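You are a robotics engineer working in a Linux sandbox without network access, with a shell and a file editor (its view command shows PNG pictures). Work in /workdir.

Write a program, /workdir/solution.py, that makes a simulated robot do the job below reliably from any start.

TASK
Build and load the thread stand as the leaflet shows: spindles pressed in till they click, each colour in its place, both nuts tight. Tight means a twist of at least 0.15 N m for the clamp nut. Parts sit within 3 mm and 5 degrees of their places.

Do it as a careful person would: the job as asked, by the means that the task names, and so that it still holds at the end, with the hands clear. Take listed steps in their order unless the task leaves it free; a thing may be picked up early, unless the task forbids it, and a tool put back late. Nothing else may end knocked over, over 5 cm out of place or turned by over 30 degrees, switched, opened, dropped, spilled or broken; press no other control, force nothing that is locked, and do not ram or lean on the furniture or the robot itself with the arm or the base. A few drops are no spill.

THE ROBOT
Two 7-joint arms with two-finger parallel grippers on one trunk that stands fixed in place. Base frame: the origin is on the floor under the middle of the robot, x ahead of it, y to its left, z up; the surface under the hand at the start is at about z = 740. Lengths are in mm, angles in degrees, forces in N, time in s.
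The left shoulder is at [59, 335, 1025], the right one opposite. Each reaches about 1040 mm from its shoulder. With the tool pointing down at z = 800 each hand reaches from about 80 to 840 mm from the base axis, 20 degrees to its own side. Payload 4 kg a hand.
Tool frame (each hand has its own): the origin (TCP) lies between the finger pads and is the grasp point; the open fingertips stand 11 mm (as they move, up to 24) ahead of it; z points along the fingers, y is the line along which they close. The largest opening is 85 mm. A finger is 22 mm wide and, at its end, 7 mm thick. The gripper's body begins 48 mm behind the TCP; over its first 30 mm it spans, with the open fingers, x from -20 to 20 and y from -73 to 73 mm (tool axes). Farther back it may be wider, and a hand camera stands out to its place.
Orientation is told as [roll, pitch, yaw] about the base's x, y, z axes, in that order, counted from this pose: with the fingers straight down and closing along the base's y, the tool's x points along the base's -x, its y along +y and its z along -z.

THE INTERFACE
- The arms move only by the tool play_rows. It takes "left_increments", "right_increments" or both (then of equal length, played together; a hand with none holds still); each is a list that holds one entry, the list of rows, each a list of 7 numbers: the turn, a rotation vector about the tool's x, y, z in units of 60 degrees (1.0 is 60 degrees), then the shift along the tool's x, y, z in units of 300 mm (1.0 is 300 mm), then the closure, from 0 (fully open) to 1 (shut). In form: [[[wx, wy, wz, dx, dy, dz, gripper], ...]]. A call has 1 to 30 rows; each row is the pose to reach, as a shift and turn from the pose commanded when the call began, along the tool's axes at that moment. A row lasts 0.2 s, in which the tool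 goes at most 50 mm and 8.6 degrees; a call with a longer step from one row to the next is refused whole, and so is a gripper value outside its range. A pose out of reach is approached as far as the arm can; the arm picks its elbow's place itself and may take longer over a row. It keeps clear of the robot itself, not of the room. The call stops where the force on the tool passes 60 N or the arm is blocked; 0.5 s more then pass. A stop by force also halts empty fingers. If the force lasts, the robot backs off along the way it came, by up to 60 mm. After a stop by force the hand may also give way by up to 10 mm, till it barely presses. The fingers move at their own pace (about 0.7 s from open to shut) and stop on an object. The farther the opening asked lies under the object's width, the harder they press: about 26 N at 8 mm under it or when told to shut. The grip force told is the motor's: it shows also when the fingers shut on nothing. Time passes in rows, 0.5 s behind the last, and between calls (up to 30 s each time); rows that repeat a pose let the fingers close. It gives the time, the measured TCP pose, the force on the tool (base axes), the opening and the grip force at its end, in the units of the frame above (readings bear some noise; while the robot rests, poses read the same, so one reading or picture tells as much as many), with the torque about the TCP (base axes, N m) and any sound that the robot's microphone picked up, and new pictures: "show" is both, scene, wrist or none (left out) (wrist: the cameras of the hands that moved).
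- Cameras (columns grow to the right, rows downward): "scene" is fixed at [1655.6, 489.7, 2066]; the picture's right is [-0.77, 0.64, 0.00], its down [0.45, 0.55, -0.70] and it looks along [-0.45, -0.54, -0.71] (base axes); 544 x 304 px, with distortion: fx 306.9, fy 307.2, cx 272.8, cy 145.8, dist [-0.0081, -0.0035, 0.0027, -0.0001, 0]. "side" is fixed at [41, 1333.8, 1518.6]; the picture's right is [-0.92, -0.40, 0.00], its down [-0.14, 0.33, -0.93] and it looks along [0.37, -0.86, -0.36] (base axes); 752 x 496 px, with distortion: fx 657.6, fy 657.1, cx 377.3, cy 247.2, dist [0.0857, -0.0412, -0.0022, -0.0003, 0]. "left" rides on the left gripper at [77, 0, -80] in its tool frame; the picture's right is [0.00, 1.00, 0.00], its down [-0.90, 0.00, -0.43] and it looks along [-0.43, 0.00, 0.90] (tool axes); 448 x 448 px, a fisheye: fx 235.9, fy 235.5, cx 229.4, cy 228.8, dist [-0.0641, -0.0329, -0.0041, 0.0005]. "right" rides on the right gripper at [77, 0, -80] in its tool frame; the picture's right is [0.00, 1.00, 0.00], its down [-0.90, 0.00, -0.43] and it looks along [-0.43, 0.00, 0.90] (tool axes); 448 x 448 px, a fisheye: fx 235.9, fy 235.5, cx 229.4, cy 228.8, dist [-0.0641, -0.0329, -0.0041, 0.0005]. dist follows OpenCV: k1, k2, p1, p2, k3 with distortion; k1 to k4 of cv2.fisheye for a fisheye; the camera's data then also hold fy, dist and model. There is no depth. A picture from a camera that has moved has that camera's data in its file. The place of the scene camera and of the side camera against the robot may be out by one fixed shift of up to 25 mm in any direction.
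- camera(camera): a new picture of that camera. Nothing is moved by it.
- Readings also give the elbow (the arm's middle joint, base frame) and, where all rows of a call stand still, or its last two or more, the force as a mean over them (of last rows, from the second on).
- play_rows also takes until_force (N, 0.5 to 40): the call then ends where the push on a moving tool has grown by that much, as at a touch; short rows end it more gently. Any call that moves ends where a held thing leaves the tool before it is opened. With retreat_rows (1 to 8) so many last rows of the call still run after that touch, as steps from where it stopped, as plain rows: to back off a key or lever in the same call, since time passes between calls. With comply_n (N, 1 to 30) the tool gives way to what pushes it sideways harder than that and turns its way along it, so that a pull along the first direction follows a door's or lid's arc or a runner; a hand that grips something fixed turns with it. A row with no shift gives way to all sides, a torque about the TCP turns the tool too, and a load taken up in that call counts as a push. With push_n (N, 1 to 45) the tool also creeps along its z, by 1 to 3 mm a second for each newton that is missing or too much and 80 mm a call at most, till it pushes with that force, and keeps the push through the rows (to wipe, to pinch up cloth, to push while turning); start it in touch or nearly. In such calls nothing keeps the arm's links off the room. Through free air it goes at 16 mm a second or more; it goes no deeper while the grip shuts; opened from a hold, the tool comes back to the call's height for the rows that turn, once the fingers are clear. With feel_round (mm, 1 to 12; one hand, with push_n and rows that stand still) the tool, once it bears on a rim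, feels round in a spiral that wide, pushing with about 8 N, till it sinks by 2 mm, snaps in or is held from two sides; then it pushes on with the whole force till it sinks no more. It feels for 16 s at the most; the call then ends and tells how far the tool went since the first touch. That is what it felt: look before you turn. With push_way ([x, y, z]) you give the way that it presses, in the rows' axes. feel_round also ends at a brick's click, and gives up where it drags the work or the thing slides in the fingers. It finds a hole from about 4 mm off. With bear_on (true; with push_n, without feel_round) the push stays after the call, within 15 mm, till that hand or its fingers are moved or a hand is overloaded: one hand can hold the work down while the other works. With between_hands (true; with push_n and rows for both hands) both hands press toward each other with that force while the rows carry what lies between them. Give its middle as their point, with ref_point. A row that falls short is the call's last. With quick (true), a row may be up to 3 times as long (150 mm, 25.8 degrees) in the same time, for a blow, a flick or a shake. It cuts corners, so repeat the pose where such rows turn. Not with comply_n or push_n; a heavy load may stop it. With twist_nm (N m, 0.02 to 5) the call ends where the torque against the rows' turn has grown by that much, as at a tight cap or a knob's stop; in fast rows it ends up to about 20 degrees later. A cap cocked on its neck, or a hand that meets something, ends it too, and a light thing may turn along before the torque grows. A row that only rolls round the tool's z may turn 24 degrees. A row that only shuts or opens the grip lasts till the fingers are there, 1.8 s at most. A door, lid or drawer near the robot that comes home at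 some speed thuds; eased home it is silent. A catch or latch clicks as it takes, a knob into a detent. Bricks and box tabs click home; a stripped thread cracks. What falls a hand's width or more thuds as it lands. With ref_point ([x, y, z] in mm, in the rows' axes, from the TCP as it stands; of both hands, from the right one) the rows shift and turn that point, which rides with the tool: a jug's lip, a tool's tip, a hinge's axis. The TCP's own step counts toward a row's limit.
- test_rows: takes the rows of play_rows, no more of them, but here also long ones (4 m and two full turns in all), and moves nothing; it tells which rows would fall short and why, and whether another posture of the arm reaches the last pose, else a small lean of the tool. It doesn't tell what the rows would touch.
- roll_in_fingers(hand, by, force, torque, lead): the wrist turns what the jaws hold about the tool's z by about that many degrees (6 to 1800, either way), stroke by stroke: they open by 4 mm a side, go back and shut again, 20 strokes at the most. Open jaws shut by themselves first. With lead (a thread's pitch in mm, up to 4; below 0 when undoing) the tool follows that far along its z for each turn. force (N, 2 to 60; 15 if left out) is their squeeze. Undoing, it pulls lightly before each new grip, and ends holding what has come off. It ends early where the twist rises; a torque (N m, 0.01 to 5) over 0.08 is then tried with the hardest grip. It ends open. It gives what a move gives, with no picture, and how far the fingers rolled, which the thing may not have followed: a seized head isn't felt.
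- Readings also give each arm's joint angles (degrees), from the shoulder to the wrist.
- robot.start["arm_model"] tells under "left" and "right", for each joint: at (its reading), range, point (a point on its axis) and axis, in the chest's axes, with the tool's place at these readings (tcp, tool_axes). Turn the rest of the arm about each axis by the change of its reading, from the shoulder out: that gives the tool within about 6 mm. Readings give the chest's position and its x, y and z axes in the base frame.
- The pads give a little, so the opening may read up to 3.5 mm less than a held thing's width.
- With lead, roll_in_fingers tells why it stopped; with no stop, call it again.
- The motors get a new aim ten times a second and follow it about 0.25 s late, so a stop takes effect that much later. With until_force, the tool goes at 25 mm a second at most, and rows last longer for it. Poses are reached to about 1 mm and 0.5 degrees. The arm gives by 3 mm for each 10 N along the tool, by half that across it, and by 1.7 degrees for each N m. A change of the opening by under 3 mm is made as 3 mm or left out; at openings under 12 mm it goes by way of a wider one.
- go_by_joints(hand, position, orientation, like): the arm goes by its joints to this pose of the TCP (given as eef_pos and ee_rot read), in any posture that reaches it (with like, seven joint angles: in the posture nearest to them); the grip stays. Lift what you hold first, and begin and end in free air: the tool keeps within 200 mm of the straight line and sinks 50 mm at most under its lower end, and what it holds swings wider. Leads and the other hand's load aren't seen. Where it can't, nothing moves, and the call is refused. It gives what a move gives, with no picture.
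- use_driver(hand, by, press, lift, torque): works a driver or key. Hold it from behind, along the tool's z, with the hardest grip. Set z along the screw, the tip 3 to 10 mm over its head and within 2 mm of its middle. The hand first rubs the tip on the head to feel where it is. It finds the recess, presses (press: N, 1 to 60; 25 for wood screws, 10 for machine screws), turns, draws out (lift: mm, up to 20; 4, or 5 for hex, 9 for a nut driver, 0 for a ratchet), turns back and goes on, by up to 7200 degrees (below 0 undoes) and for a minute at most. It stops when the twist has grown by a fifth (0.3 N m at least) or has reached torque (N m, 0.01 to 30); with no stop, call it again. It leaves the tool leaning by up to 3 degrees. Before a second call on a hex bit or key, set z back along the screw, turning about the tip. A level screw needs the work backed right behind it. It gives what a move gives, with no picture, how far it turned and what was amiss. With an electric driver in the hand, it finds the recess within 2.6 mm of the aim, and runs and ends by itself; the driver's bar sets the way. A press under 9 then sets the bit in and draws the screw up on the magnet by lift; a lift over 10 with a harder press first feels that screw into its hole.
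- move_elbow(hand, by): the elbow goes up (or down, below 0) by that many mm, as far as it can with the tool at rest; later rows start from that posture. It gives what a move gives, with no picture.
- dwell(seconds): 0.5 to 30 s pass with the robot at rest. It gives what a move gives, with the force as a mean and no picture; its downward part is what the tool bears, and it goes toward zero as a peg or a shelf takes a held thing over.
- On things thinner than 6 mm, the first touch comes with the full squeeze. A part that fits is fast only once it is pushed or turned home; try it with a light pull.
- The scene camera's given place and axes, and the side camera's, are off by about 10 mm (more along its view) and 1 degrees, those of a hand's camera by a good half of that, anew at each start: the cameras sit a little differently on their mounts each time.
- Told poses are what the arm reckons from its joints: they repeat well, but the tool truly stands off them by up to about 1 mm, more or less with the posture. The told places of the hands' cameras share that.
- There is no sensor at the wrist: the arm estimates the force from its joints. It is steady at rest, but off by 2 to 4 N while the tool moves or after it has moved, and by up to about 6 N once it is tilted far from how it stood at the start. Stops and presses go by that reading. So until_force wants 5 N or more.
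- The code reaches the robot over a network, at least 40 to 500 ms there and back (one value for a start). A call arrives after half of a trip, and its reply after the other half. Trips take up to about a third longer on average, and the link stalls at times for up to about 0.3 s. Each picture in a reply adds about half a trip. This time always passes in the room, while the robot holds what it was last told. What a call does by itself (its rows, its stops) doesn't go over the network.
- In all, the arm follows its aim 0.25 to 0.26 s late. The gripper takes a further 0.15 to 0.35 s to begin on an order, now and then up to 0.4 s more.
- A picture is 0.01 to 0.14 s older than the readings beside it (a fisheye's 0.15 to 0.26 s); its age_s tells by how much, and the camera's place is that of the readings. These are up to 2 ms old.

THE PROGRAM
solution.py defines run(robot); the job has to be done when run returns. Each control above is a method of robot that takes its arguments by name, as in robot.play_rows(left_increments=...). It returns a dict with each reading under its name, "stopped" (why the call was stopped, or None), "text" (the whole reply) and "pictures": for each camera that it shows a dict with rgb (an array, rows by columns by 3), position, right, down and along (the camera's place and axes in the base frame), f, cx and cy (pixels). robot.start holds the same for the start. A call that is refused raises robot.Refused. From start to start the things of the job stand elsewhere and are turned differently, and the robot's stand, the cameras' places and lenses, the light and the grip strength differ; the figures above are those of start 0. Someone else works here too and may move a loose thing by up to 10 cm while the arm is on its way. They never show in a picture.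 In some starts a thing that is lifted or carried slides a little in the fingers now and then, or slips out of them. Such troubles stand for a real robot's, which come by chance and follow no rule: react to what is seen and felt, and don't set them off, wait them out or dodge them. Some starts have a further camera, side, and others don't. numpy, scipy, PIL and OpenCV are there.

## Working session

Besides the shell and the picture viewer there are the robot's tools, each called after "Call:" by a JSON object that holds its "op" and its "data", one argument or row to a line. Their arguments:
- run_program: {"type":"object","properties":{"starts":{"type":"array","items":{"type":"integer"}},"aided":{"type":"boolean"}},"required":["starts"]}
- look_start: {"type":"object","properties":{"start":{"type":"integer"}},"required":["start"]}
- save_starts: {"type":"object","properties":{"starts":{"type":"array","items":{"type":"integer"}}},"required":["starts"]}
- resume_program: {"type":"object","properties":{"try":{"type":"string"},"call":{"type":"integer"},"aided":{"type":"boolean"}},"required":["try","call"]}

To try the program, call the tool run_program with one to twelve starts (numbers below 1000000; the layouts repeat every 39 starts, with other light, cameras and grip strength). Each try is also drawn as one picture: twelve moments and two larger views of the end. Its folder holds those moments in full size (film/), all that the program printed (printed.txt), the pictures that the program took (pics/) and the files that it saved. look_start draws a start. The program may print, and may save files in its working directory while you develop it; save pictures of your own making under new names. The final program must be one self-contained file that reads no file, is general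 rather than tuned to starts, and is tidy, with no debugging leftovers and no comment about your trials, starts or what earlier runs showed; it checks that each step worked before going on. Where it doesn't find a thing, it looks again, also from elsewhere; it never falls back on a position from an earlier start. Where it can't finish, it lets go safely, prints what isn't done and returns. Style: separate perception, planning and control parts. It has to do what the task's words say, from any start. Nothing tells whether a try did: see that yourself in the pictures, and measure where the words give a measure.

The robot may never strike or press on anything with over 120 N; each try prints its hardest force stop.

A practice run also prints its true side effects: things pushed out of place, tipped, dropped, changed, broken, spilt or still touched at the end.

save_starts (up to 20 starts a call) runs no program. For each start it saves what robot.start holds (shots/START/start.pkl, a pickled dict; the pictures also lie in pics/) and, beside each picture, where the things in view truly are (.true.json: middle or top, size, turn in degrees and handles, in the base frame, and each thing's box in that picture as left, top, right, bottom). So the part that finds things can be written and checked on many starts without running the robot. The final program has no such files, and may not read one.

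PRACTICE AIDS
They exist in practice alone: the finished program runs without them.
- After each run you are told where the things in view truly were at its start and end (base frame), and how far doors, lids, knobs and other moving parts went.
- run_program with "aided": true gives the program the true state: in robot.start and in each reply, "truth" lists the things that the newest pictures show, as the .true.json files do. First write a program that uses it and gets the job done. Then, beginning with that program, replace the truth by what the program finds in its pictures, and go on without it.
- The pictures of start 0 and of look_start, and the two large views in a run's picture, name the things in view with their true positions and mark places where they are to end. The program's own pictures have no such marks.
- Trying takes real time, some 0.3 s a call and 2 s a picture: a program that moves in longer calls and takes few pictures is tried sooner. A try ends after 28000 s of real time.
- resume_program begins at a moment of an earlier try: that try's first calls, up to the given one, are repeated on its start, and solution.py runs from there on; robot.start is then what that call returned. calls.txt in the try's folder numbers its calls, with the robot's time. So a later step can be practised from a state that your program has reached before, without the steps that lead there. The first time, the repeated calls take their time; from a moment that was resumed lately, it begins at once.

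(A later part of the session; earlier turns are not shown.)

View /workdir/v/a.png

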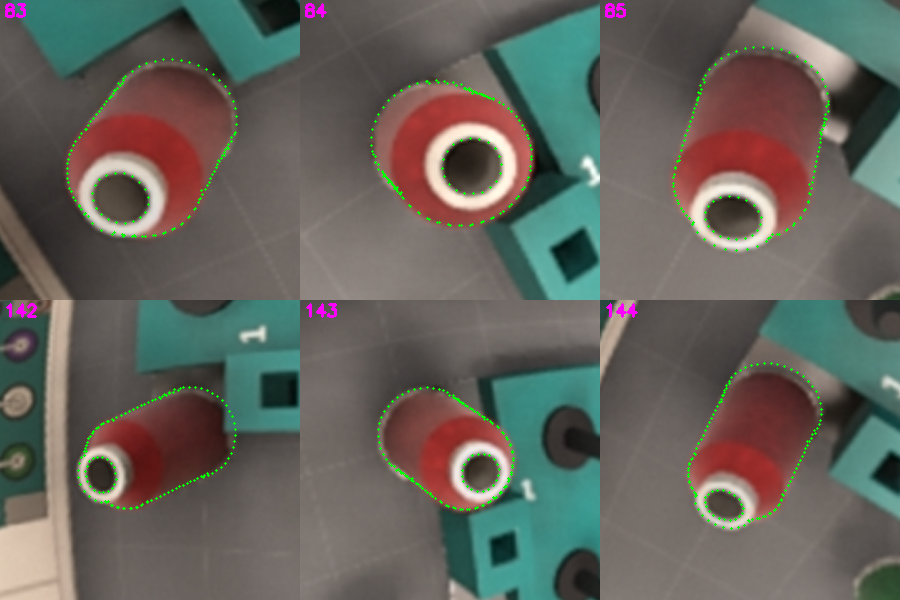

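```bash
cd /workdir && wc -l src/*.py && cat build.sh && cat src/f_arm.py
```

```text
   215 src/a_geometry.py
    51 src/b_hand.py
   173 src/b_kit.py
   124 src/c_scene.py
   527 src/c_sight.py
   317 src/d_grasp.py
   247 src/d_motion.py
    98 src/dev.py
   138 src/f_arm.py
   351 src/g_job.py
  2241 total
#!/bin/bash
# build.sh [dev]: joins the parts into solution.py
cd /workdir/src; cat a_geometry.py b_hand.py b_kit.py c_sight.py c_scene.py d_motion.py d_grasp.py f_arm.py g_job.py > ../clean.py
cp ../clean.py ../solution.py
for x in "$@"; do cat $x.py >> ../solution.py; done
wc -l ../solution.py


# ======================================================================================
# Control
# ======================================================================================

class Setback(Exception):
    """A step did not go as planned; the job looks again and goes on from what it finds."""


class Arm:
    """One arm of the robot: its readings, its commanded pose and its elementary moves."""
    ROWS, TOUCH, SEEK_FORCE, SEEK_WIDTH = 30, 10.0, 12.0, 7.0

    def __init__(self, robot, hand):
        self.robot, self.hand = robot, hand
        self.model = ArmModel(robot.start, hand)
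        self.reply = robot.start
        self.pose = self.measured
        self.opening = FULL_GAP
        self.clicked = False

    def reading(self, name):
        return np.array(self.reply[f"{self.hand}_{name}"], float)

    @property
    def measured(self):
        rotation = Rotation.from_euler("xyz", self.reading("ee_rot"), degrees=True).as_matrix()
        return pose_of(self.reading("eef_pos"), rotation @ TOOL_DOWN)

    @property
    def joints(self):
        return self.reading("joint angles")

    @property
    def gap(self):
        return float(self.reading("finger_gap"))

    @property
    def is_loaded(self):
        return self.opening == 0 and self.gap > 1.5

    def holds(self, width):
        return self.is_loaded and abs(self.gap - width) < 3.5

    def check_load(self):
        if not self.is_loaded:
            raise Setback("it has slipped out of the fingers")

    def miss(self, pose):
        return norm((self.measured - pose)[:3, 3])

    def _row(self, pose):
        step = inverse(self.pose) @ pose
        closure = np.clip(1 - self.opening / FULL_GAP, 0, 1)
        return np.r_[turn_vector(step) / 60, step[:3, 3] / 300, closure].tolist()

    def _call(self, control, **arguments):
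        try:
            self.reply = getattr(self.robot, control)(**arguments)
        except self.robot.Refused as refusal:
            raise Setback(f"the robot refused a move: {refusal}") from refusal
        self.clicked |= bool(re.search(r"heard:.*(snap|click)", self.reply["text"]))

    def play(self, steps, **options):
        """Goes through the steps. Returns whether it came to their end."""
        while steps:
            part, steps = steps[:self.ROWS], steps[self.ROWS:]
            self._call("play_rows", **{f"{self.hand}_increments": [[self._row(pose) for pose in part]]}, **options)
            if self.reply["stopped"] or "push_n" in options or "out of reach" in self.reply["text"]:
                self.pose = self.measured
                return False
            self.pose = part[-1]
            if not options and norm(self.reading("wrist_force")) < 7:
                self.pose = blend(self.pose, self.measured, 1.0 if self.miss(self.pose) > 2 else 0.3)
        return True

    def follow(self, steps):
        if not self.play(steps):
            raise Setback(f"the {self.hand} hand did not get there: {self.reply['stopped'] or 'out of reach'}")

    def move(self, *poses, pace=25.0):
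        """Goes straight from pose to pose, at most pace mm in a row."""
        self.follow(in_steps([self.pose, *poses], pace))

    def set_gap(self, opening):
        if opening != self.opening:
            self.opening = opening
            self.play([self.pose])

    def feel_toward(self, pose, force=TOUCH, pace=4.0):
        """Goes slowly toward a pose till it meets that force, and rests there without pressing."""
        if self.play(in_steps([self.pose, pose], pace), until_force=force) and self.miss(pose) > 1.5:
            self.play([shifted(pose, (self.measured - pose)[:3, 3])])

    def feel_round(self):
        """Feels in a spiral for the hole or the pin under what the fingers hold, and rests there without pressing."""
        down = -UP @ self.pose[:3, :3]
        self.play([self.pose] * 6, push_n=self.SEEK_FORCE, push_way=down.tolist(), feel_round=self.SEEK_WIDTH)
        if not self.reply["stopped"]:
            self.feel_toward(shifted(self.pose, -10 * UP), force=5.0, pace=1.5)

    def roll(self, by, **options):
        """Turns what the fingers hold, stroke by stroke. Returns how far they rolled."""
        self._call("roll_in_fingers", hand=self.hand, by=by, **options)
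        self.pose, self.opening = self.measured, self.gap
        return sum(map(float, re.findall(r"fingers rolled: *-?(\d+)", self.reply["text"])))

    def travel(self, goal, shape, terrain, then=()):
        """Goes over the terrain to the goal and comes to rest there, if need be by way of an easy pose."""
        if not self._go(goal, shape, terrain, then):
            easy = in_free_air(self.model, self.model.upright(480, 200, 950), shape, terrain)
            if not (self._go(easy, shape, terrain) and self._go(goal, shape, terrain, then)):
                raise Setback(f"the {self.hand} arm finds no way there")

    def _go(self, goal, shape, terrain, then=()):
        """Returns whether there was a way to the goal."""
        steps = (route(self.model, self.joints, self.pose, goal, shape, terrain, then)
                 or self._change_posture(goal, shape, terrain, then))
        if steps:
            self.follow(steps + [goal] * 2)
        return bool(steps)

    def _change_posture(self, goal, shape, terrain, then):
        """Swings the elbow, in free air, to where the way to the goal is open. Returns that way, or None."""
        free = in_free_air(self.model, self.pose, shape, terrain)
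        for swivel in self.model.SWIVELS:
            joints, cost = self.model.solve(free[None], swivels=[swivel])
            if np.isfinite(cost[0]) and route(self.model, joints[0], free, goal, shape, terrain, then):
                self.move(free)
                angles = Rotation.from_matrix(free[:3, :3] @ TOOL_DOWN).as_euler("xyz", degrees=True)
                self._call("go_by_joints", hand=self.hand, position=free[:3, 3].tolist(), orientation=angles.tolist(),
                           like=self.model.settle(joints[0], free).tolist())
                self.pose = self.measured
                steps = route(self.model, self.joints, self.pose, goal, shape, terrain, then)
                if steps:
                    return steps
        return None
```

```bash
cd /workdir && cat src/g_job.py
```

```text
class Lookout:
    """Moves the hands' cameras about, one arm at a time, and hands their pictures to the scene."""
    OVERVIEWS = ((520, 0), (560, -220), (560, 220), (700, 0), (400, 0))
    # Ever closer sweeps: the spots to look at, from the base and mirrored, and from how far.
    SWEEPS = ((((130, 200), (130, 400), (-20, 460), (-170, 400), (-20, 300), (-170, 180)), 310),
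              (((-225, 60), (-225, 190), (-225, 320), (-225, 450), (-90, 450), (50, 450), (190, 450)), 190),
              (grid((-200, -60, 80, 200), (70, 210, 350, 490)), 220))
    BASE_VIEWS = ((280, 0, 0, 15), (210, 0.25, -0.55, 60), (220, 0, 0.45, 120), (160, 0, 0, 180))
    PARTS = (*sorted(CONES, key=lambda kind: kind.look == "pale"), SPINDLE, NUT, BOBBIN, POST, BAR)
    TABLE_HALF, NEAR_HALF = (290, 590), (190, 190)

    def __init__(self, robot):
        self.robot, self.scene = robot, Scene()
        self.arms = {hand: Arm(robot, hand) for hand in HANDS}
        self.out = list(HANDS)      # the hands that are over the table

    def airspace(self):
        """The terrain, filled up to where things may reach that the scene does not know."""
        return Terrain(self.scene.solids(), floor=POST_TOP if self.scene.lacking(POST) else LOOSE_TOP)

    def park(self, hand):
        arm = self.arms[hand]
        arm.opening = FULL_GAP
        arm.travel(arm.model.upright(330, 480, 1100), hand_shape(FULL_GAP), self.airspace())
        self.out.remove(hand)

    def use(self, hand):
        """The arm of a hand, once the other is out of its way."""
        for other in set(self.out) - {hand}:
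            self.park(other)
        self.out = [hand]
        return self.arms[hand]

    def picture(self, arm):
        picture = self.robot.camera(camera=arm.hand)["pictures"][arm.hand]
        return self.scene.view(picture, arm.hand, arm.measured, arm.gap)

    def look(self, hand, target, distance, **wishes):
        """A list with a view of the target, which is empty if the camera cannot get there."""
        arm, airspace = self.use(hand), self.airspace()
        pose = viewpoint(arm.model, arm.joints, np.asarray(target, float), distance, airspace, **wishes)
        if pose is None:
            return []
        try:
            arm.opening = FULL_GAP
            arm.travel(pose, hand_shape(FULL_GAP), airspace)
        except Setback:
            return []
        return [self.picture(arm)]

    def sweep(self, spots, distance):
        """Views of the spots, given from the base and mirrored, each side by the hand that belongs to it."""
        views = []
        for hand in sorted(HANDS, key=lambda hand: hand not in self.out):
            side = self.arms[hand].model.side
            for x, y in spots:
                target = (self.scene.base[0, 3] + x, self.scene.base[1, 3] + side * y, MAT_TOP)
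                views += self.look(hand, target, distance, yaws=side * np.arange(60, 200, 15))
        return views

    def look_around(self, point, distance, reach=0):
        """Views from three sides of a point, and of so much more around it."""
        hand = self.out[0]
        if self.arms[hand].model.side * point[1] < -150:
            hand = HANDS[1 - HANDS.index(hand)]
        sides = [direction(azimuth) for azimuth in (180, 60, -60)]
        return sum((self.look(hand, point + reach * side, distance, sight=-UP - 0.35 * side) for side in sides), [])

    def survey(self):
        """Finds the base and the parts, and how each camera is mounted."""
        for x, y in self.OVERVIEWS:
            views = self.look("right", (x, y, MAT_TOP), 380)
            if views and self.scene.find_base(views):
                break
        else:
            raise LookupError("the base is not to be seen")
        views = self.sweep(*self.SWEEPS[0])
        for hand in HANDS:
            views += self._calibrate(hand, views)
        shunned = self.scene.placed([UNDER_BAR])
        self._search(views, self.scene.base[:3, 3], self.TABLE_HALF, shunned)
        self.search_table(self.SWEEPS[1:], views, shunned)

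    def _calibrate(self, hand, earlier):
        model, middle, views = self.arms[hand].model, self.scene.base[:3, 3], []
        outward = unit((middle - model.shoulder) * (1, 1, 0))
        for farther in (0, 30, 60):
            for distance, ahead, aside, yaw in self.BASE_VIEWS:
                sight = ahead * outward + aside * model.side * cross(UP, outward) - UP
                views += self.look(hand, middle, distance + farther, sight=sight,
                                   yaws=model.side * (yaw + np.array([-15, 0, 15])))
            if self.scene.calibrate(hand, earlier + views):
                return views
        raise LookupError(f"the {hand} camera does not make out the base's holes")

    def check_base(self):
        """Looks whether the mat is still where it was."""
        views = self.look_around(self.scene.base[:3, 3], 300)
        if views:
            self.scene.follow_base(views)

    def _search(self, views, centre, half, shunned=()):
        """Finds what is lacking within an area, and goes for a closer look at whatever is not plain."""
        for _ in range(3):
            found = self.scene.find_parts(views, self.PARTS, centre, half, shunned)
            mistaken = [thing for thing in found if not (is_plain(thing) or self._inspect(thing))]
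            shunned = [*shunned, *(solid for thing in mistaken for solid in thing.solids)]
            if not mistaken:
                return

    def _inspect(self, thing):
        """Finds a thing anew from close by. Returns whether it is likely to be there."""
        views = self.look_around(thing.middle, max(180, thing.kind.size))
        if len(views) < 2:
            return True
        thing.support /= 2
        self.scene.doubt(thing)
        found = self.scene.find_parts(views, [thing.kind], thing.middle, np.full(2, thing.kind.size / 2 + 25))
        for doubtful in (thing for thing in found if thing.support < LIKELY):
            self.scene.doubt(doubtful)
        return any(thing in self.scene.loose for thing in found)

    def search_table(self, sweeps=SWEEPS, views=(), shunned=()):
        """Looks over the table, ever more closely, till no part is lacking."""
        for spots, distance in sweeps:
            if any(map(self.scene.lacking, self.PARTS)):
                views = [*views, *self.sweep(spots, distance)]
                self._search(views, self.scene.base[:3, 3], self.TABLE_HALF, shunned)
        self.scene.make_do()

    def search_near(self, point):
        """Looks near a point for what is lacking, and whether the parts there have been disturbed."""
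        point = np.r_[point[:2], MAT_TOP]
        views = self.look_around(point, 250, reach=45)
        for thing in [thing for thing in self.scene.loose if norm((thing.middle - point)[:2]) < 130]:
            showing = nearest_views(views, thing.middle, 3)
            if showing and not any(self.scene.recheck(thing, view) for view in showing):
                self.scene.loose.remove(thing)
        if len(views) > 1:
            self._search(views, point, self.NEAR_HALF)

    def shows_in_place(self, thing):
        views = self.look_around(thing.middle, 200)
        return bool(views) and self.scene.shows_in_place(thing, views)


class Job:
    """Takes the leaflet's steps in their order, each until it has worked."""
    MOVES, CLICK_FORCE = 14, 25.0
    THREAD_LEAD, TIGHT, ROLLS = 0.8, 0.25, 6

    def __init__(self, robot):
        self.lookout = Lookout(robot)
        self.scene, self.arms = self.lookout.scene, self.lookout.arms
        self.tactics = Tactics(self.scene, [arm.model for arm in self.arms.values()])
        self.steps = list(STEPS)
        self.setbacks = 0       # how many the present step has had
        self.carried = None     # the move whose thing is in the fingers
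        self.astray = None      # where a thing was last known that is no longer there

    def run(self):
        self.lookout.survey()
        while self.steps:
            self.take(self.steps[0])
            self.steps.pop(0)

    def finish(self):
        """Sets down what a hand still holds and takes the hands clear."""
        for _ in range(3):
            try:
                self.empty_hand()
                for hand in list(self.lookout.out):
                    self.lookout.park(hand)
                return
            except Setback as setback:
                print(f"While clearing the hands: {setback}")

    def take(self, step):
        self.setbacks, self.tactics.failed = 0, []
        for _ in range(self.MOVES):
            move = None
            try:
                self.empty_hand()
                self.retrieve(step)
                move = self.plan(step)
                self.pick(move)
                if move.rest is None:
                    return self.fit(move)
                self.set_down(move)
            except Setback as setback:
                print(f"Setback with {step.name}: {setback}")
                self.setbacks += 1
                self.tactics.failed += [move] if move else []
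        raise LookupError(f"no way has been found to fit {step.name}")

    def lose(self, thing):
        self.scene.lose(thing)
        self.astray = thing.middle

    def empty_hand(self):
        """After a setback: sets down what is in the fingers, or notes where it has left them."""
        move = self.carried
        if move and self.arms[move.hand].is_loaded:
            self.set_down(self.tactics.way_to_drop_off(move))
        elif move:
            self.astray = self.arms[move.hand].pose[:3, 3]
            self.withdraw(move, move.start)

    def retrieve(self, step):
        """Looks for a thing that has gone astray: near by, in its own place, and then all over the table."""
        if self.setbacks % 4 == 3:
            self.lookout.check_base()
        if self.astray is not None:
            self.lookout.search_near(self.astray)
            in_place = Thing(step.kind, shifted(self.scene.base @ step.place, step.kind.proud * UP))
            is_near, self.astray = norm((self.astray - in_place.middle)[:2]) < 60, None
            if is_near and self.scene.lacking(step.kind) and self.lookout.shows_in_place(in_place):
                self.scene.loose.append(in_place)
            self.lookout.search_table()
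        if not self.scene.candidates(step.kind):
            self.lookout.search_table()
        if not self.scene.candidates(step.kind):
            raise LookupError(f"{step.name} is not to be found")

    def plan(self, step):
        things = self.scene.candidates(step.kind)
        move = self.tactics.next_move(things, self.scene.base @ step.place, self.lookout.out[0])
        if move is None:
            self.lose(max(things, key=self.scene.is_on_base))
            raise Setback("there is no way to grip it as it was seen")
        return move

    def pick(self, move):
        """Has a last look at the thing from above it, and grips it."""
        arm, thing, tool = self.lookout.use(move.hand), move.thing, move.start.pose @ move.hold
        arm.opening = FULL_GAP
        hover = hover_over(arm.model, tool, Terrain(self.scene.solids()))
        arm.travel(hover, hand_shape(FULL_GAP), self.lookout.airspace(), then=[backed_off(tool), tool])
        if not self.scene.recheck(thing, self.lookout.picture(arm)):
            self.lose(thing)
            raise Setback("it is not where it was seen")
        if not move.adapt(Terrain(self.scene.solids(thing))):
            raise Setback("it lies otherwise than it seemed")
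        tool = move.start.pose @ move.hold
        arm.set_gap(move.start.opening)
        arm.move(shifted(backed_off(tool), 20 * UP), backed_off(tool))
        arm.feel_toward(tool)
        if arm.miss(tool) < 3.5:
            arm.set_gap(0)
        if not arm.holds(move.grip.width):
            self.lose(thing)
            self.withdraw(move, move.start)
            raise Setback("the fingers did not get hold of it")
        move.close_at(arm.measured)
        self.scene.loose.remove(thing)
        self.carried = move

    def withdraw(self, move, stop):
        """Lets go, draws the fingers off and opens them wide. Returns the view from there."""
        arm = self.arms[move.hand]
        tool, self.carried = arm.pose, None
        arm.set_gap(min(max(stop.opening, arm.gap + 6 * arm.is_loaded), FULL_GAP))
        arm.move(backed_off(tool), hover_over(arm.model, tool, Terrain(self.scene.solids())), pace=18)
        arm.set_gap(FULL_GAP)
        return self.lookout.picture(arm)

    def carry(self, move):
        """Carries the thing over the move's end and looks how it is held. Returns whether that is about as it was."""
        arm, terrain, tool = self.arms[move.hand], Terrain(self.scene.solids()), move.end.pose @ move.hold
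        rise = move.rise(arm.model, terrain)
        arm.travel(shifted(tool, rise), move.shape, terrain, then=[tool, hover_over(arm.model, tool, terrain)])
        arm.check_load()
        hold = hold_in(self.lookout.picture(arm), move.thing.kind, move.hold)
        if hold is not None and move.thing.kind is BAR:     # no other part shows its lean as well as it is known
            move.hold = hold
            arm.move(shifted(move.end.pose @ hold, rise))
        return arm.holds(move.grip.width) and (hold is not None or move.thing.kind.look == "dark")

    def lower(self, move):
        arm = self.arms[move.hand]
        arm.feel_toward(shifted(move.end.pose @ move.hold, -6 * UP))
        arm.check_load()

    def height(self, move):
        """How far the thing in the fingers stands above the move's end."""
        return (self.arms[move.hand].measured @ inverse(move.hold) - move.end.pose)[2, 3]

    def set_down(self, move):
        self.carry(move)
        self.lower(move)
        thing = Thing(move.thing.kind, move.rest)
        self.scene.loose.append(thing)
        if not self.scene.recheck(thing, self.withdraw(move, move.end)):
            self.lose(thing)

    def fit(self, move):
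        """Lowers the thing into its place, makes it fast and sees that it is there."""
        arm, kind = self.arms[move.hand], move.thing.kind
        move.end.pose = self.scene.bases[move.hand] @ inverse(self.scene.base) @ move.end.pose
        if not self.carry(move) and self.setbacks < 4:
            raise Setback("it has slid in the fingers")
        arm.clicked = False
        self.lower(move)
        if self.height(move) > kind.caught:
            arm.feel_round()
        height = self.height(move)
        if kind is SPINDLE and height < kind.caught and not arm.clicked:
            arm.feel_toward(shifted(arm.pose, -24 * UP), self.CLICK_FORCE, pace=1.5)
        if not (arm.clicked if kind is SPINDLE else arm.is_loaded and height < kind.caught):
            raise Setback("it does not go home")
        if kind is NUT:
            self.tighten(move)
        thing = Thing(kind, move.end.pose)
        self.scene.built.append(thing)
        view = self.withdraw(move, move.end)
        if kind not in (SPINDLE, NUT):
            self.confirm(thing, view, felt_home=height < 3.5)

    def tighten(self, move):
        """Screws a nut down till the twist tells that it is tight. The hand follows it down its thread."""
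        arm = self.arms[move.hand]
        start, height, sunk = arm.pose[:3, 3], self.height(move), 0.0
        for _ in range(self.ROLLS):
            sunk += arm.roll(1800, lead=self.THREAD_LEAD, torque=self.TIGHT) / 360 * self.THREAD_LEAD
            if "twist" in (arm.reply["stopped"] or "") and height - sunk < 4:
                return
            arm.move(pose_of(start - min(sunk, NUT.proud) * UP, arm.pose[:3, :3]))
        raise Setback("it does not get tight")

    def confirm(self, thing, view, felt_home):
        """Sees that a part that is not fastened has stayed in its place. One that felt home must show elsewhere."""
        if self.scene.shows_in_place(thing, [view]) or self.lookout.shows_in_place(thing):
            return
        self.scene.built.remove(thing)
        lacking = self.scene.lacking(thing.kind)
        self.lookout.search_near(thing.middle)
        if not felt_home or self.scene.lacking(thing.kind) < lacking:
            self.astray = thing.middle
            raise Setback("it does not show in its place")
        self.scene.built.append(thing)


def run(robot):
    job = Job(robot)
    try:
        job.run()
    except (Setback, LookupError) as trouble:
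        print(f"Stopped: {trouble}. Not done: {', '.join(step.name for step in job.steps)}.")
    job.finish()
```

```bash
cd /workdir && cat src/a_geometry.py src/b_hand.py src/b_kit.py
```

```text
"""Builds and loads the thread stand in the order of its leaflet.

Lengths are in mm, angles in degrees, forces in N. A pose is a 4 x 4 matrix, in the robot's base
frame unless its name says otherwise. The file has five parts: geometry, the kit, perception,
planning and control.
"""
import re
from dataclasses import dataclass, field, replace
from functools import cached_property, lru_cache

import cv2
import numpy as np
from scipy import ndimage
from scipy.linalg import block_diag
from scipy.optimize import least_squares
from scipy.spatial.transform import Rotation

# ======================================================================================
# Geometry
# ======================================================================================

X, Y, UP = np.eye(3)
TOOL_DOWN = np.diag([-1.0, 1.0, -1.0])
HANDS = ("left", "right")


def dot(a, b):
    return np.einsum("...i,...i->...", a, b)


def cross(a, b):
    return a[..., [1, 2, 0]] * b[..., [2, 0, 1]] - a[..., [2, 0, 1]] * b[..., [1, 2, 0]]


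def norm(v):
    return np.sqrt(dot(v, v))


def unit(v):
    v = np.asarray(v, float)
    return v / (norm(v)[..., None] + 1e-12)


def angle_between(a, b):
    return np.degrees(np.arccos(np.clip(dot(unit(a), unit(b)), -1, 1)))


def angle_about(axis, a, b):
    """The signed turn about an axis that takes direction a to direction b."""
    across = dot(a, b) - dot(a, axis) * dot(b, axis)
    return np.degrees(np.arctan2(dot(axis, cross(a, b)), across))


def direction(azimuth, tilt=90.0):
    """The unit vector that leans by tilt from the vertical toward the azimuth."""
    a, t = np.radians(azimuth), np.radians(tilt)
    return np.array([np.cos(a) * np.sin(t), np.sin(a) * np.sin(t), np.cos(t)])


def pose_of(position=(0, 0, 0), rotation=np.eye(3)):
    pose = np.eye(4)
    pose[:3, :3], pose[:3, 3] = rotation, position
    return pose


def turn(axis, degrees=1.0):
    return pose_of(rotation=cv2.Rodrigues(np.radians(axis) * degrees)[0])


def turn_about(point, axis, degrees):
    pose = turn(axis, degrees)
    return shifted(pose, point - pose[:3, :3] @ point)


def turn_vector(rotation):
    return Rotation.from_matrix(rotation[:3, :3]).as_rotvec(degrees=True)


def inverse(pose):
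    return np.linalg.inv(pose)


def shifted(pose, by):
    moved = np.array(pose, float)
    moved[..., :3, 3] += by
    return moved


def nudged(pose, change):
    """The pose after a shift (change[:3]) and a turn (change[3:6]) in its own axes."""
    return pose @ shifted(turn(change[3:6]), change[:3])


def apply(pose, points):
    return np.asarray(points, float) @ pose[:3, :3].T + pose[:3, 3]


def axis_pose(origin, axis):
    """A pose with z along the axis and y level."""
    axis = unit(axis)
    y = unit(cross(UP, axis)) if abs(axis[2]) < 0.9999 else unit(cross(axis, X))
    return pose_of(origin, np.stack([cross(y, axis), y, axis], axis=1))


def blend(start, end, share):
    step = turn(turn_vector(inverse(start) @ end), share)
    return shifted(start @ step, share * (end[:3, 3] - start[:3, 3]))


def grid(*axes):
    return np.stack(np.meshgrid(*axes, indexing="ij"), axis=-1).reshape(-1, len(axes)).astype(float)


def spread(low, high, spacing):
    """Evenly spaced values from low to high, at most that far apart."""
    return np.linspace(low, high, int(np.ceil(abs(high - low) / spacing)) + 1)


def ramp(value, none, full):
    """Rises from 0 to 1 as the value goes from none to full."""
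    return np.clip((value - none) / (full - none), 0, 1)


def circle(count):
    angles = 2 * np.pi * np.arange(count) / count
    return np.stack([np.cos(angles), np.sin(angles), 0 * angles], axis=1)


@dataclass
class Solid:
    """A box, or a round body about its own z, given by its middle and its half sizes.

    A round body has a radius at either end; rays meet it as if both were the greater one.
    """
    pose: np.ndarray
    half: np.ndarray
    radii: tuple = ()

    def moved(self, pose):
        return Solid(pose @ self.pose, self.half, self.radii)

    def corners(self):
        return apply(self.pose, grid((-1, 1), (-1, 1), (-1, 1)) * self.half)

    def vertices(self):
        if not self.radii:
            return self.corners()
        rings = [radius * circle(32) + end * self.half[2] * UP for radius, end in zip(self.radii, (-1, 1))]
        return apply(self.pose, np.vstack(rings))

    def skin(self, spacing):
        """Points all over the surface."""
        x, y, z = (spread(-half, half, spacing) for half in self.half)
        if self.radii:
            rings = list(zip(np.linspace(*self.radii, len(z)), z))
            rings += [(r, h) for rim, h in (rings[0], rings[-1]) for r in spread(0, rim, spacing)[:-1]]
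            points = np.vstack([r * circle(int(6.3 * r / spacing) + 1) + h * UP for r, h in rings])
        else:
            points = grid(x, y, z)
            points = points[np.isclose(np.abs(points), self.half).any(1)]
        return apply(self.pose, points)

    def entry(self, origins, ways, grow=0.0):
        """After how many of its ways each ray meets the solid; infinite where it misses."""
        start = (origins - self.pose[:3, 3]) @ self.pose[:3, :3]
        way = ways @ self.pose[:3, :3] + 1e-7
        half = self.half + grow
        one, other = (-half - start) / way, (half - start) / way
        enter, leave = np.minimum(one, other).max(-1), np.maximum(one, other).min(-1)
        if self.radii:
            start, way = start[..., :2], way[..., :2]
            nearest = -dot(start, way) / dot(way, way)
            room = (half[0] ** 2 - dot(start, start)) / dot(way, way) + nearest ** 2
            chord = np.sqrt(np.maximum(room, 0))
            enter, leave = np.maximum(enter, nearest - chord), np.minimum(leave, nearest + chord)
        return np.where((enter < leave) & (leave > 0), enter, np.inf)


def box(x, y, z):
    """A box between the given bounds on each axis."""
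    bounds = np.array([x, y, z], float)
    return Solid(pose_of(bounds.mean(1)), np.ptp(bounds, axis=1) / 2)


def cylinder(radius, z, x=0.0, y=0.0, top_radius=None):
    radii = (radius, radius if top_radius is None else top_radius)
    return Solid(pose_of((x, y, np.mean(z))), np.array([max(radii), max(radii), np.ptp(z) / 2]), radii)


def beam(start, end, width, thickness):
    """A box from one point to another in the y-z plane, so wide along x."""
    along = unit(np.subtract(end, start))
    pose = pose_of(np.add(start, end) / 2, np.stack([X, cross(along, X), along], axis=1))
    return Solid(pose, np.array([width, thickness, norm(np.subtract(end, start))]) / 2)


def near_line(solids, start, end, reach):
    """Those of the solids that may come within reach of the line from start to end."""
    middles = np.reshape([solid.pose[:3, 3] for solid in solids], (-1, 3)) - start
    along = np.clip(middles @ unit(end - start), 0, norm(end - start))
    apart = norm(middles - np.outer(along, unit(end - start)))
    return [solid for solid, distance in zip(solids, apart) if distance < reach + np.linalg.norm(solid.half)]


def height_under(solids, points):
    """The height at which something that sinks from each of the points first meets one of the solids."""
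    return points[..., 2] - np.min([solid.entry(points, -UP) for solid in solids], axis=0)


def hidden(solids, eye, points, grow=0.0):
    """Which of the points lie behind one of the solids, seen from the eye."""
    ways, covered = points - eye, np.zeros(points.shape[:-1], bool)
    for solid in solids:
        covered |= solid.entry(eye, ways, grow) < 1
    return covered


# ======================================================================================
# The hand and the kit
# ======================================================================================

FULL_GAP = 85.0
PAD_WIDTH, PAD_LENGTH = 22.0, 37.5
FINGER_MARGINS = (2.5, 1.8)
LENS_IN_TOOL = np.array([77.0, 0.0, -80.0])
PALM = box((-20, 20), (-32, 32), (-110, -48))
HAND_BODY = [PALM, box((-20, 20), (-73, 73), (-98, -72)), cylinder(43, (-250, -92)),
             box((66, 99), (-22, 22), (-118, -84)), box((30, 90), (-20, 20), (-150, -105)),
             box((-52, -25), (-25, 25), (-123, -87)), box((0, 86), (-48, 48), (-174, -143)),
             cylinder(62, (-370, -250))]


def fingertip(gap):
    """How far the fingertips stand ahead of the TCP at an opening."""
    return np.sqrt(57.15 ** 2 - (gap / 2 - 4.9) ** 2) - 32.6


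def both_sides(solids):
    return solids + [solid.moved(turn(UP, 180)) for solid in solids]


def finger_ends(gap):
    y, tip = gap / 2, fingertip(gap)
    return both_sides([box((-PAD_WIDTH / 2, PAD_WIDTH / 2), (y, y + 7.5), (tip - PAD_LENGTH, tip)),
                       beam((0, y + 7, tip - 7), (0, y + 10, tip - 44), 18, 9)])


def finger_links(gap):
    y, tip = gap / 2, fingertip(gap)
    return both_sides([beam((0, y + 10, tip - 42), (0, y + 26, tip - 50), 24, 13),
                       beam((0, y + 23, tip - 43), (0, 67, -86), 28, 14),
                       beam((0, y + 8, tip - 37), (0, 13, -88), 39, 13)])


def skin_of(solids, spacing):
    return np.vstack([solid.skin(spacing) for solid in solids])


@lru_cache(maxsize=None)
def hand_shape(gap, coarse=False):
    """Points on the hand, in groups with the room that each wants beside it and under it."""
    wide = 5 if coarse else 1
    return ((skin_of(finger_ends(gap), 4.5 * wide), *FINGER_MARGINS),
            (skin_of(finger_links(gap), 9 * wide), 5.0, 3.0),
            (skin_of(HAND_BODY[:-1], 16 * wide), 10.0, 7.0),
            (skin_of(HAND_BODY[-1:], 28 * wide), 20.0, 15.0))


TABLE, MAT_TOP, BASE_TOP = 740.0, 752.0, 770.0
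LOOSE_TOP, POST_TOP = 830.0, 940.0      # no loose part and no post reaches higher
TINTS = {"red": (0.55, 0.23, 0.22), "yellow": (0.47, 0.40, 0.13), "blue": (0.23, 0.29, 0.48),
         "green": (0.27, 0.46, 0.27), "purple": (0.34, 0.24, 0.42), "teal": (0.19, 0.41, 0.40)}
LOOKS = [*TINTS, "dark", "pale"]


@dataclass(eq=False)
class Grip:
    """A way to hold a kind: the pads close along the y of a frame and bear on a stretch of its z."""
    width: float
    span: tuple
    frame: np.ndarray = field(default_factory=pose_of)
    cost: float = 0.0
    flat: float = 0.0               # how far to either side of that stretch they may bear as well


@dataclass(eq=False)
class Kind:
    """What a kind of thing is like. Its own z points up when it is in its place."""
    name: str
    look: str
    solids: list
    openings: list = ()             # flat solids that show dark from the side of their z
    faces: list = ()                # other flat solids whose edges show from the side of their z
    extras: list = ()               # solids that take up room but are no part of its outline
    tilts: tuple = (0,)             # the leans in which it rests on a level face
    propped: tuple = ()             # the leans in which it rests across an edge
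    plugged: float = 0.0            # up to which height of its own it goes into a hole
    caught: float = 0.0             # up to which height above its place it is surely on its pin or in its hole
    proud: float = 0.0              # how high above its place it rests before it is screwed down
    twins: int = 0                  # how many turns about its z look alike; 0 for a round thing
    reversible: bool = False        # whether it is the same upside down
    grips: tuple = ()               # those without a cost will do for fitting it, the others only for shifting it
    set_down: tuple = ((0, 0),)     # pairs of a lean in which it may be let go and the one in which it then rests

    @cached_property
    def vertices(self):
        return np.vstack([solid.vertices() for solid in self.solids])

    @cached_property
    def middle(self):
        return (self.vertices.min(0) + self.vertices.max(0)) / 2

    @cached_property
    def size(self):
        return norm(np.ptp(self.vertices, axis=0))

    @property
    def is_long(self):
        return self.size > 100

    @cached_property
    def skin(self):
        return skin_of([*self.solids, *self.extras], 5.0)

    @cached_property
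    def symmetries(self):
        """The motions, in its own frame, after which it looks the same."""
        turns = [turn(UP, angle) for angle in np.arange(0, 360, 360 / (self.twins or 36))]
        flips = [turn_about(self.middle, Y, angle) for angle in (0, 180)[:1 + self.reversible]]
        return np.array([flip @ spin for flip in flips for spin in turns])


@dataclass(eq=False)
class Thing:
    kind: Kind
    pose: np.ndarray
    support: float = 0.0            # the share of its outline that the pictures bear out
    views: list = ()                # the pictures that show it where it is

    @property
    def solids(self):
        return [solid.moved(self.pose) for solid in (*self.kind.solids, *self.kind.extras)]

    @property
    def middle(self):
        return apply(self.pose, self.kind.middle)

    @property
    def tilt(self):
        return angle_between(self.pose[:3, 2], UP)

    def is_at(self, other):
        return other.kind is self.kind and norm(other.middle - self.middle) < 15

    def like(self, pose):
        """Of the poses that look the same as its own, the one that is turned most like the given one."""
        twins = self.pose @ self.kind.symmetries
        twin = twins[np.argmax((twins[:, :3, :3] * pose[:3, :3]).sum((1, 2)))]
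        return twin if self.kind.twins else twin @ turn(UP, angle_about(twin[:3, 2], twin[:3, 1], pose[:3, 1]))


def opening(radius, z, x=0.0, y=0.0, facing=1):
    return cylinder(radius, (0, 0)).moved(shifted(turn(X, 90 - 90 * facing), (x, y, z)))


def cone(colour):
    solids = [cylinder(22.2, (0, 3)), cylinder(21.4, (3, 55), top_radius=18.3),
              cylinder(18.3, (55, 63), top_radius=12), cylinder(10.8, (63, 68))]
    return Kind(f"{colour} cone", "pale" if colour == "white" else colour, solids,
                [opening(7, 68), opening(7, 0, facing=-1)], tilts=(0, 94, 180), propped=(70, 115), caught=22,
                grips=CONE_GRIPS, set_down=((0, 0), (94, 94)))


def ring(name, look, radius, bore, **fit):
    return Kind(name, look, [cylinder(radius, (0, 12))], [opening(bore, 12), opening(bore, 0, facing=-1)],
                tilts=(0, 90), propped=(42,), reversible=True, set_down=((0, 0), (20, 0), (35, 0), (90, 90)),
                grips=[Grip(2 * radius, (0, 12)), Grip(12, (0, radius), shifted(ALONG_AXIS, 6 * UP), cost=3)], **fit)


# Places on the base, as the leaflet shows them: x toward its back row, y toward hole 1.
HOLES = grid((40, -40), (72, 0, -72), (0,))
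THREADS = ("red", "yellow", "blue", "green", "white", "purple")
SOCKETS = grid((0,), (128, -128), (-14,))
SEAT = np.array([-58.0, -128.0, -6.0])
FLANGE, SHOULDER, BAR_THICKNESS = 4.0, 150.0, 8.0

ALONG_AXIS = turn(X, 90)
CONE_GRIPS = [Grip(38.5, (30, 55))]
CONES = [cone(colour) for colour in THREADS]
BOBBIN = ring("bobbin", "pale", 10.4, 3.3, caught=6)
NUT = ring("nut", "dark", 13.0, 3.2, caught=8.5, proud=5.5)
SPINDLE = Kind("spindle", "dark",
               [cylinder(3.85, (-10.6, 0)), cylinder(16.8, (0, FLANGE)), cylinder(6.45, (FLANGE, 39)),
                cylinder(6.45, (39, 48), top_radius=3.8)],
               tilts=(0, 39, 106), propped=(86, 121), caught=6, set_down=((39, 39), (106, 106)),
               grips=[Grip(12.9, (FLANGE, 39)), Grip(34, (0, FLANGE), cost=3),
                      Grip(FLANGE, (9, 17), shifted(ALONG_AXIS, FLANGE / 2 * UP), cost=4)])
POST_FACE = box((-7, 7), (0, SHOULDER), (7, 7)).moved(turn(X, 90))
POST = Kind("post", "pale", [box((-7, 7), (-7, 7), (0, SHOULDER)), cylinder(3, (SHOULDER, 169))],
            faces=[POST_FACE.moved(turn(UP, angle)) for angle in (0, 90, 180, 270)],
            tilts=(0, 90), plugged=29, caught=14, twins=4, set_down=((0, 0), (90, 90)),
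            grips=[Grip(14, (low, low + 50), cost=cost, flat=5) for low, cost in ((100, 0), (50, 3), (0, 5))])
BAR = Kind("guide bar", "teal", [box((-142, 142), (-11, 11), (0, BAR_THICKNESS))],
           both_sides([opening(4, BAR_THICKNESS, x=128)]), [box((-142, 142), (-11, 11), (BAR_THICKNESS,) * 2)],
           extras=[box((x - 6.5, x + 6.5), (-46, 46), (2, BAR_THICKNESS)) for x in (-72, 0, 72)],
           caught=9, twins=2, grips=[Grip(22, (0, BAR_THICKNESS), pose_of(36 * X))])
BASE = Kind("base", "teal",
            [box((-75, 75), (-110, 110), (-14, 0)), *both_sides([box((-22, 22), (112, 144), (-14, 15))])],
            [opening(4, 0, x, y) for x, y, _ in HOLES] + both_sides([box((-7.3, 7.3), (120.7, 135.3), (15, 15))]),
            extras=[box((-75, 75), (-145, 145), (-18, -14)), cylinder(14, (-14, SEAT[2]), *SEAT[:2]),
                    cylinder(2.5, (SEAT[2], SEAT[2] + 13), *SEAT[:2])], twins=2)

# The base is of one piece with its mat and the mat's fixtures. These are given in the base's own frame.
MAT = box((-214.5, 309.5), (-430, 430), (-30, -18))
UNDER_BAR = box((-210, -100), (-142, 142), (-19, -18))
RACK = box((-103, 5), (-352.5, -177.5), (-18, -4.5))
HOLDER = box((45, 85), (-330, -210), (-18, 8))
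BAR_RESTS = [box((-168, -138), (y - 5, y + 5), (-18, -8)) for y in (-100, 100)]
LEAFLET = [beam((0, foot, -17), (0, 280, 245), 424, 4).moved(shifted(turn(UP, -90), 215 * Y)) for foot in (129, 330)]
FIXTURES = [*BASE.solids, *BASE.extras, MAT, RACK, HOLDER, *BAR_RESTS, *LEAFLET]
STORES = [(POST, pose_of((65, -230, -18))), (POST, pose_of((65, -310, -18))),
          (BAR, shifted(turn(UP, 90), (-153, 0, -8)))]


@dataclass
class Step:
    """One part to be fitted, and its pose on the base."""
    name: str
    kind: Kind
    place: np.ndarray


SIDES = list(zip(HANDS, SOCKETS))
STEPS = [*(Step(f"spindle {number}", SPINDLE, pose_of(hole)) for number, hole in enumerate(HOLES, 1)),
         Step("the bobbin", BOBBIN, pose_of(SEAT)),
         *(Step(f"the {kind.name}", kind, pose_of(hole + FLANGE * UP)) for kind, hole in zip(CONES, HOLES)),
         *(Step(f"the {side} post", POST, pose_of(socket)) for side, socket in SIDES),
         Step("the guide bar", BAR, shifted(turn(UP, 90), SOCKETS.mean(0) + SHOULDER * UP)),
         *(Step(f"the {side} nut", NUT, pose_of(socket + (SHOULDER + BAR_THICKNESS) * UP)) for side, socket in SIDES)]
```

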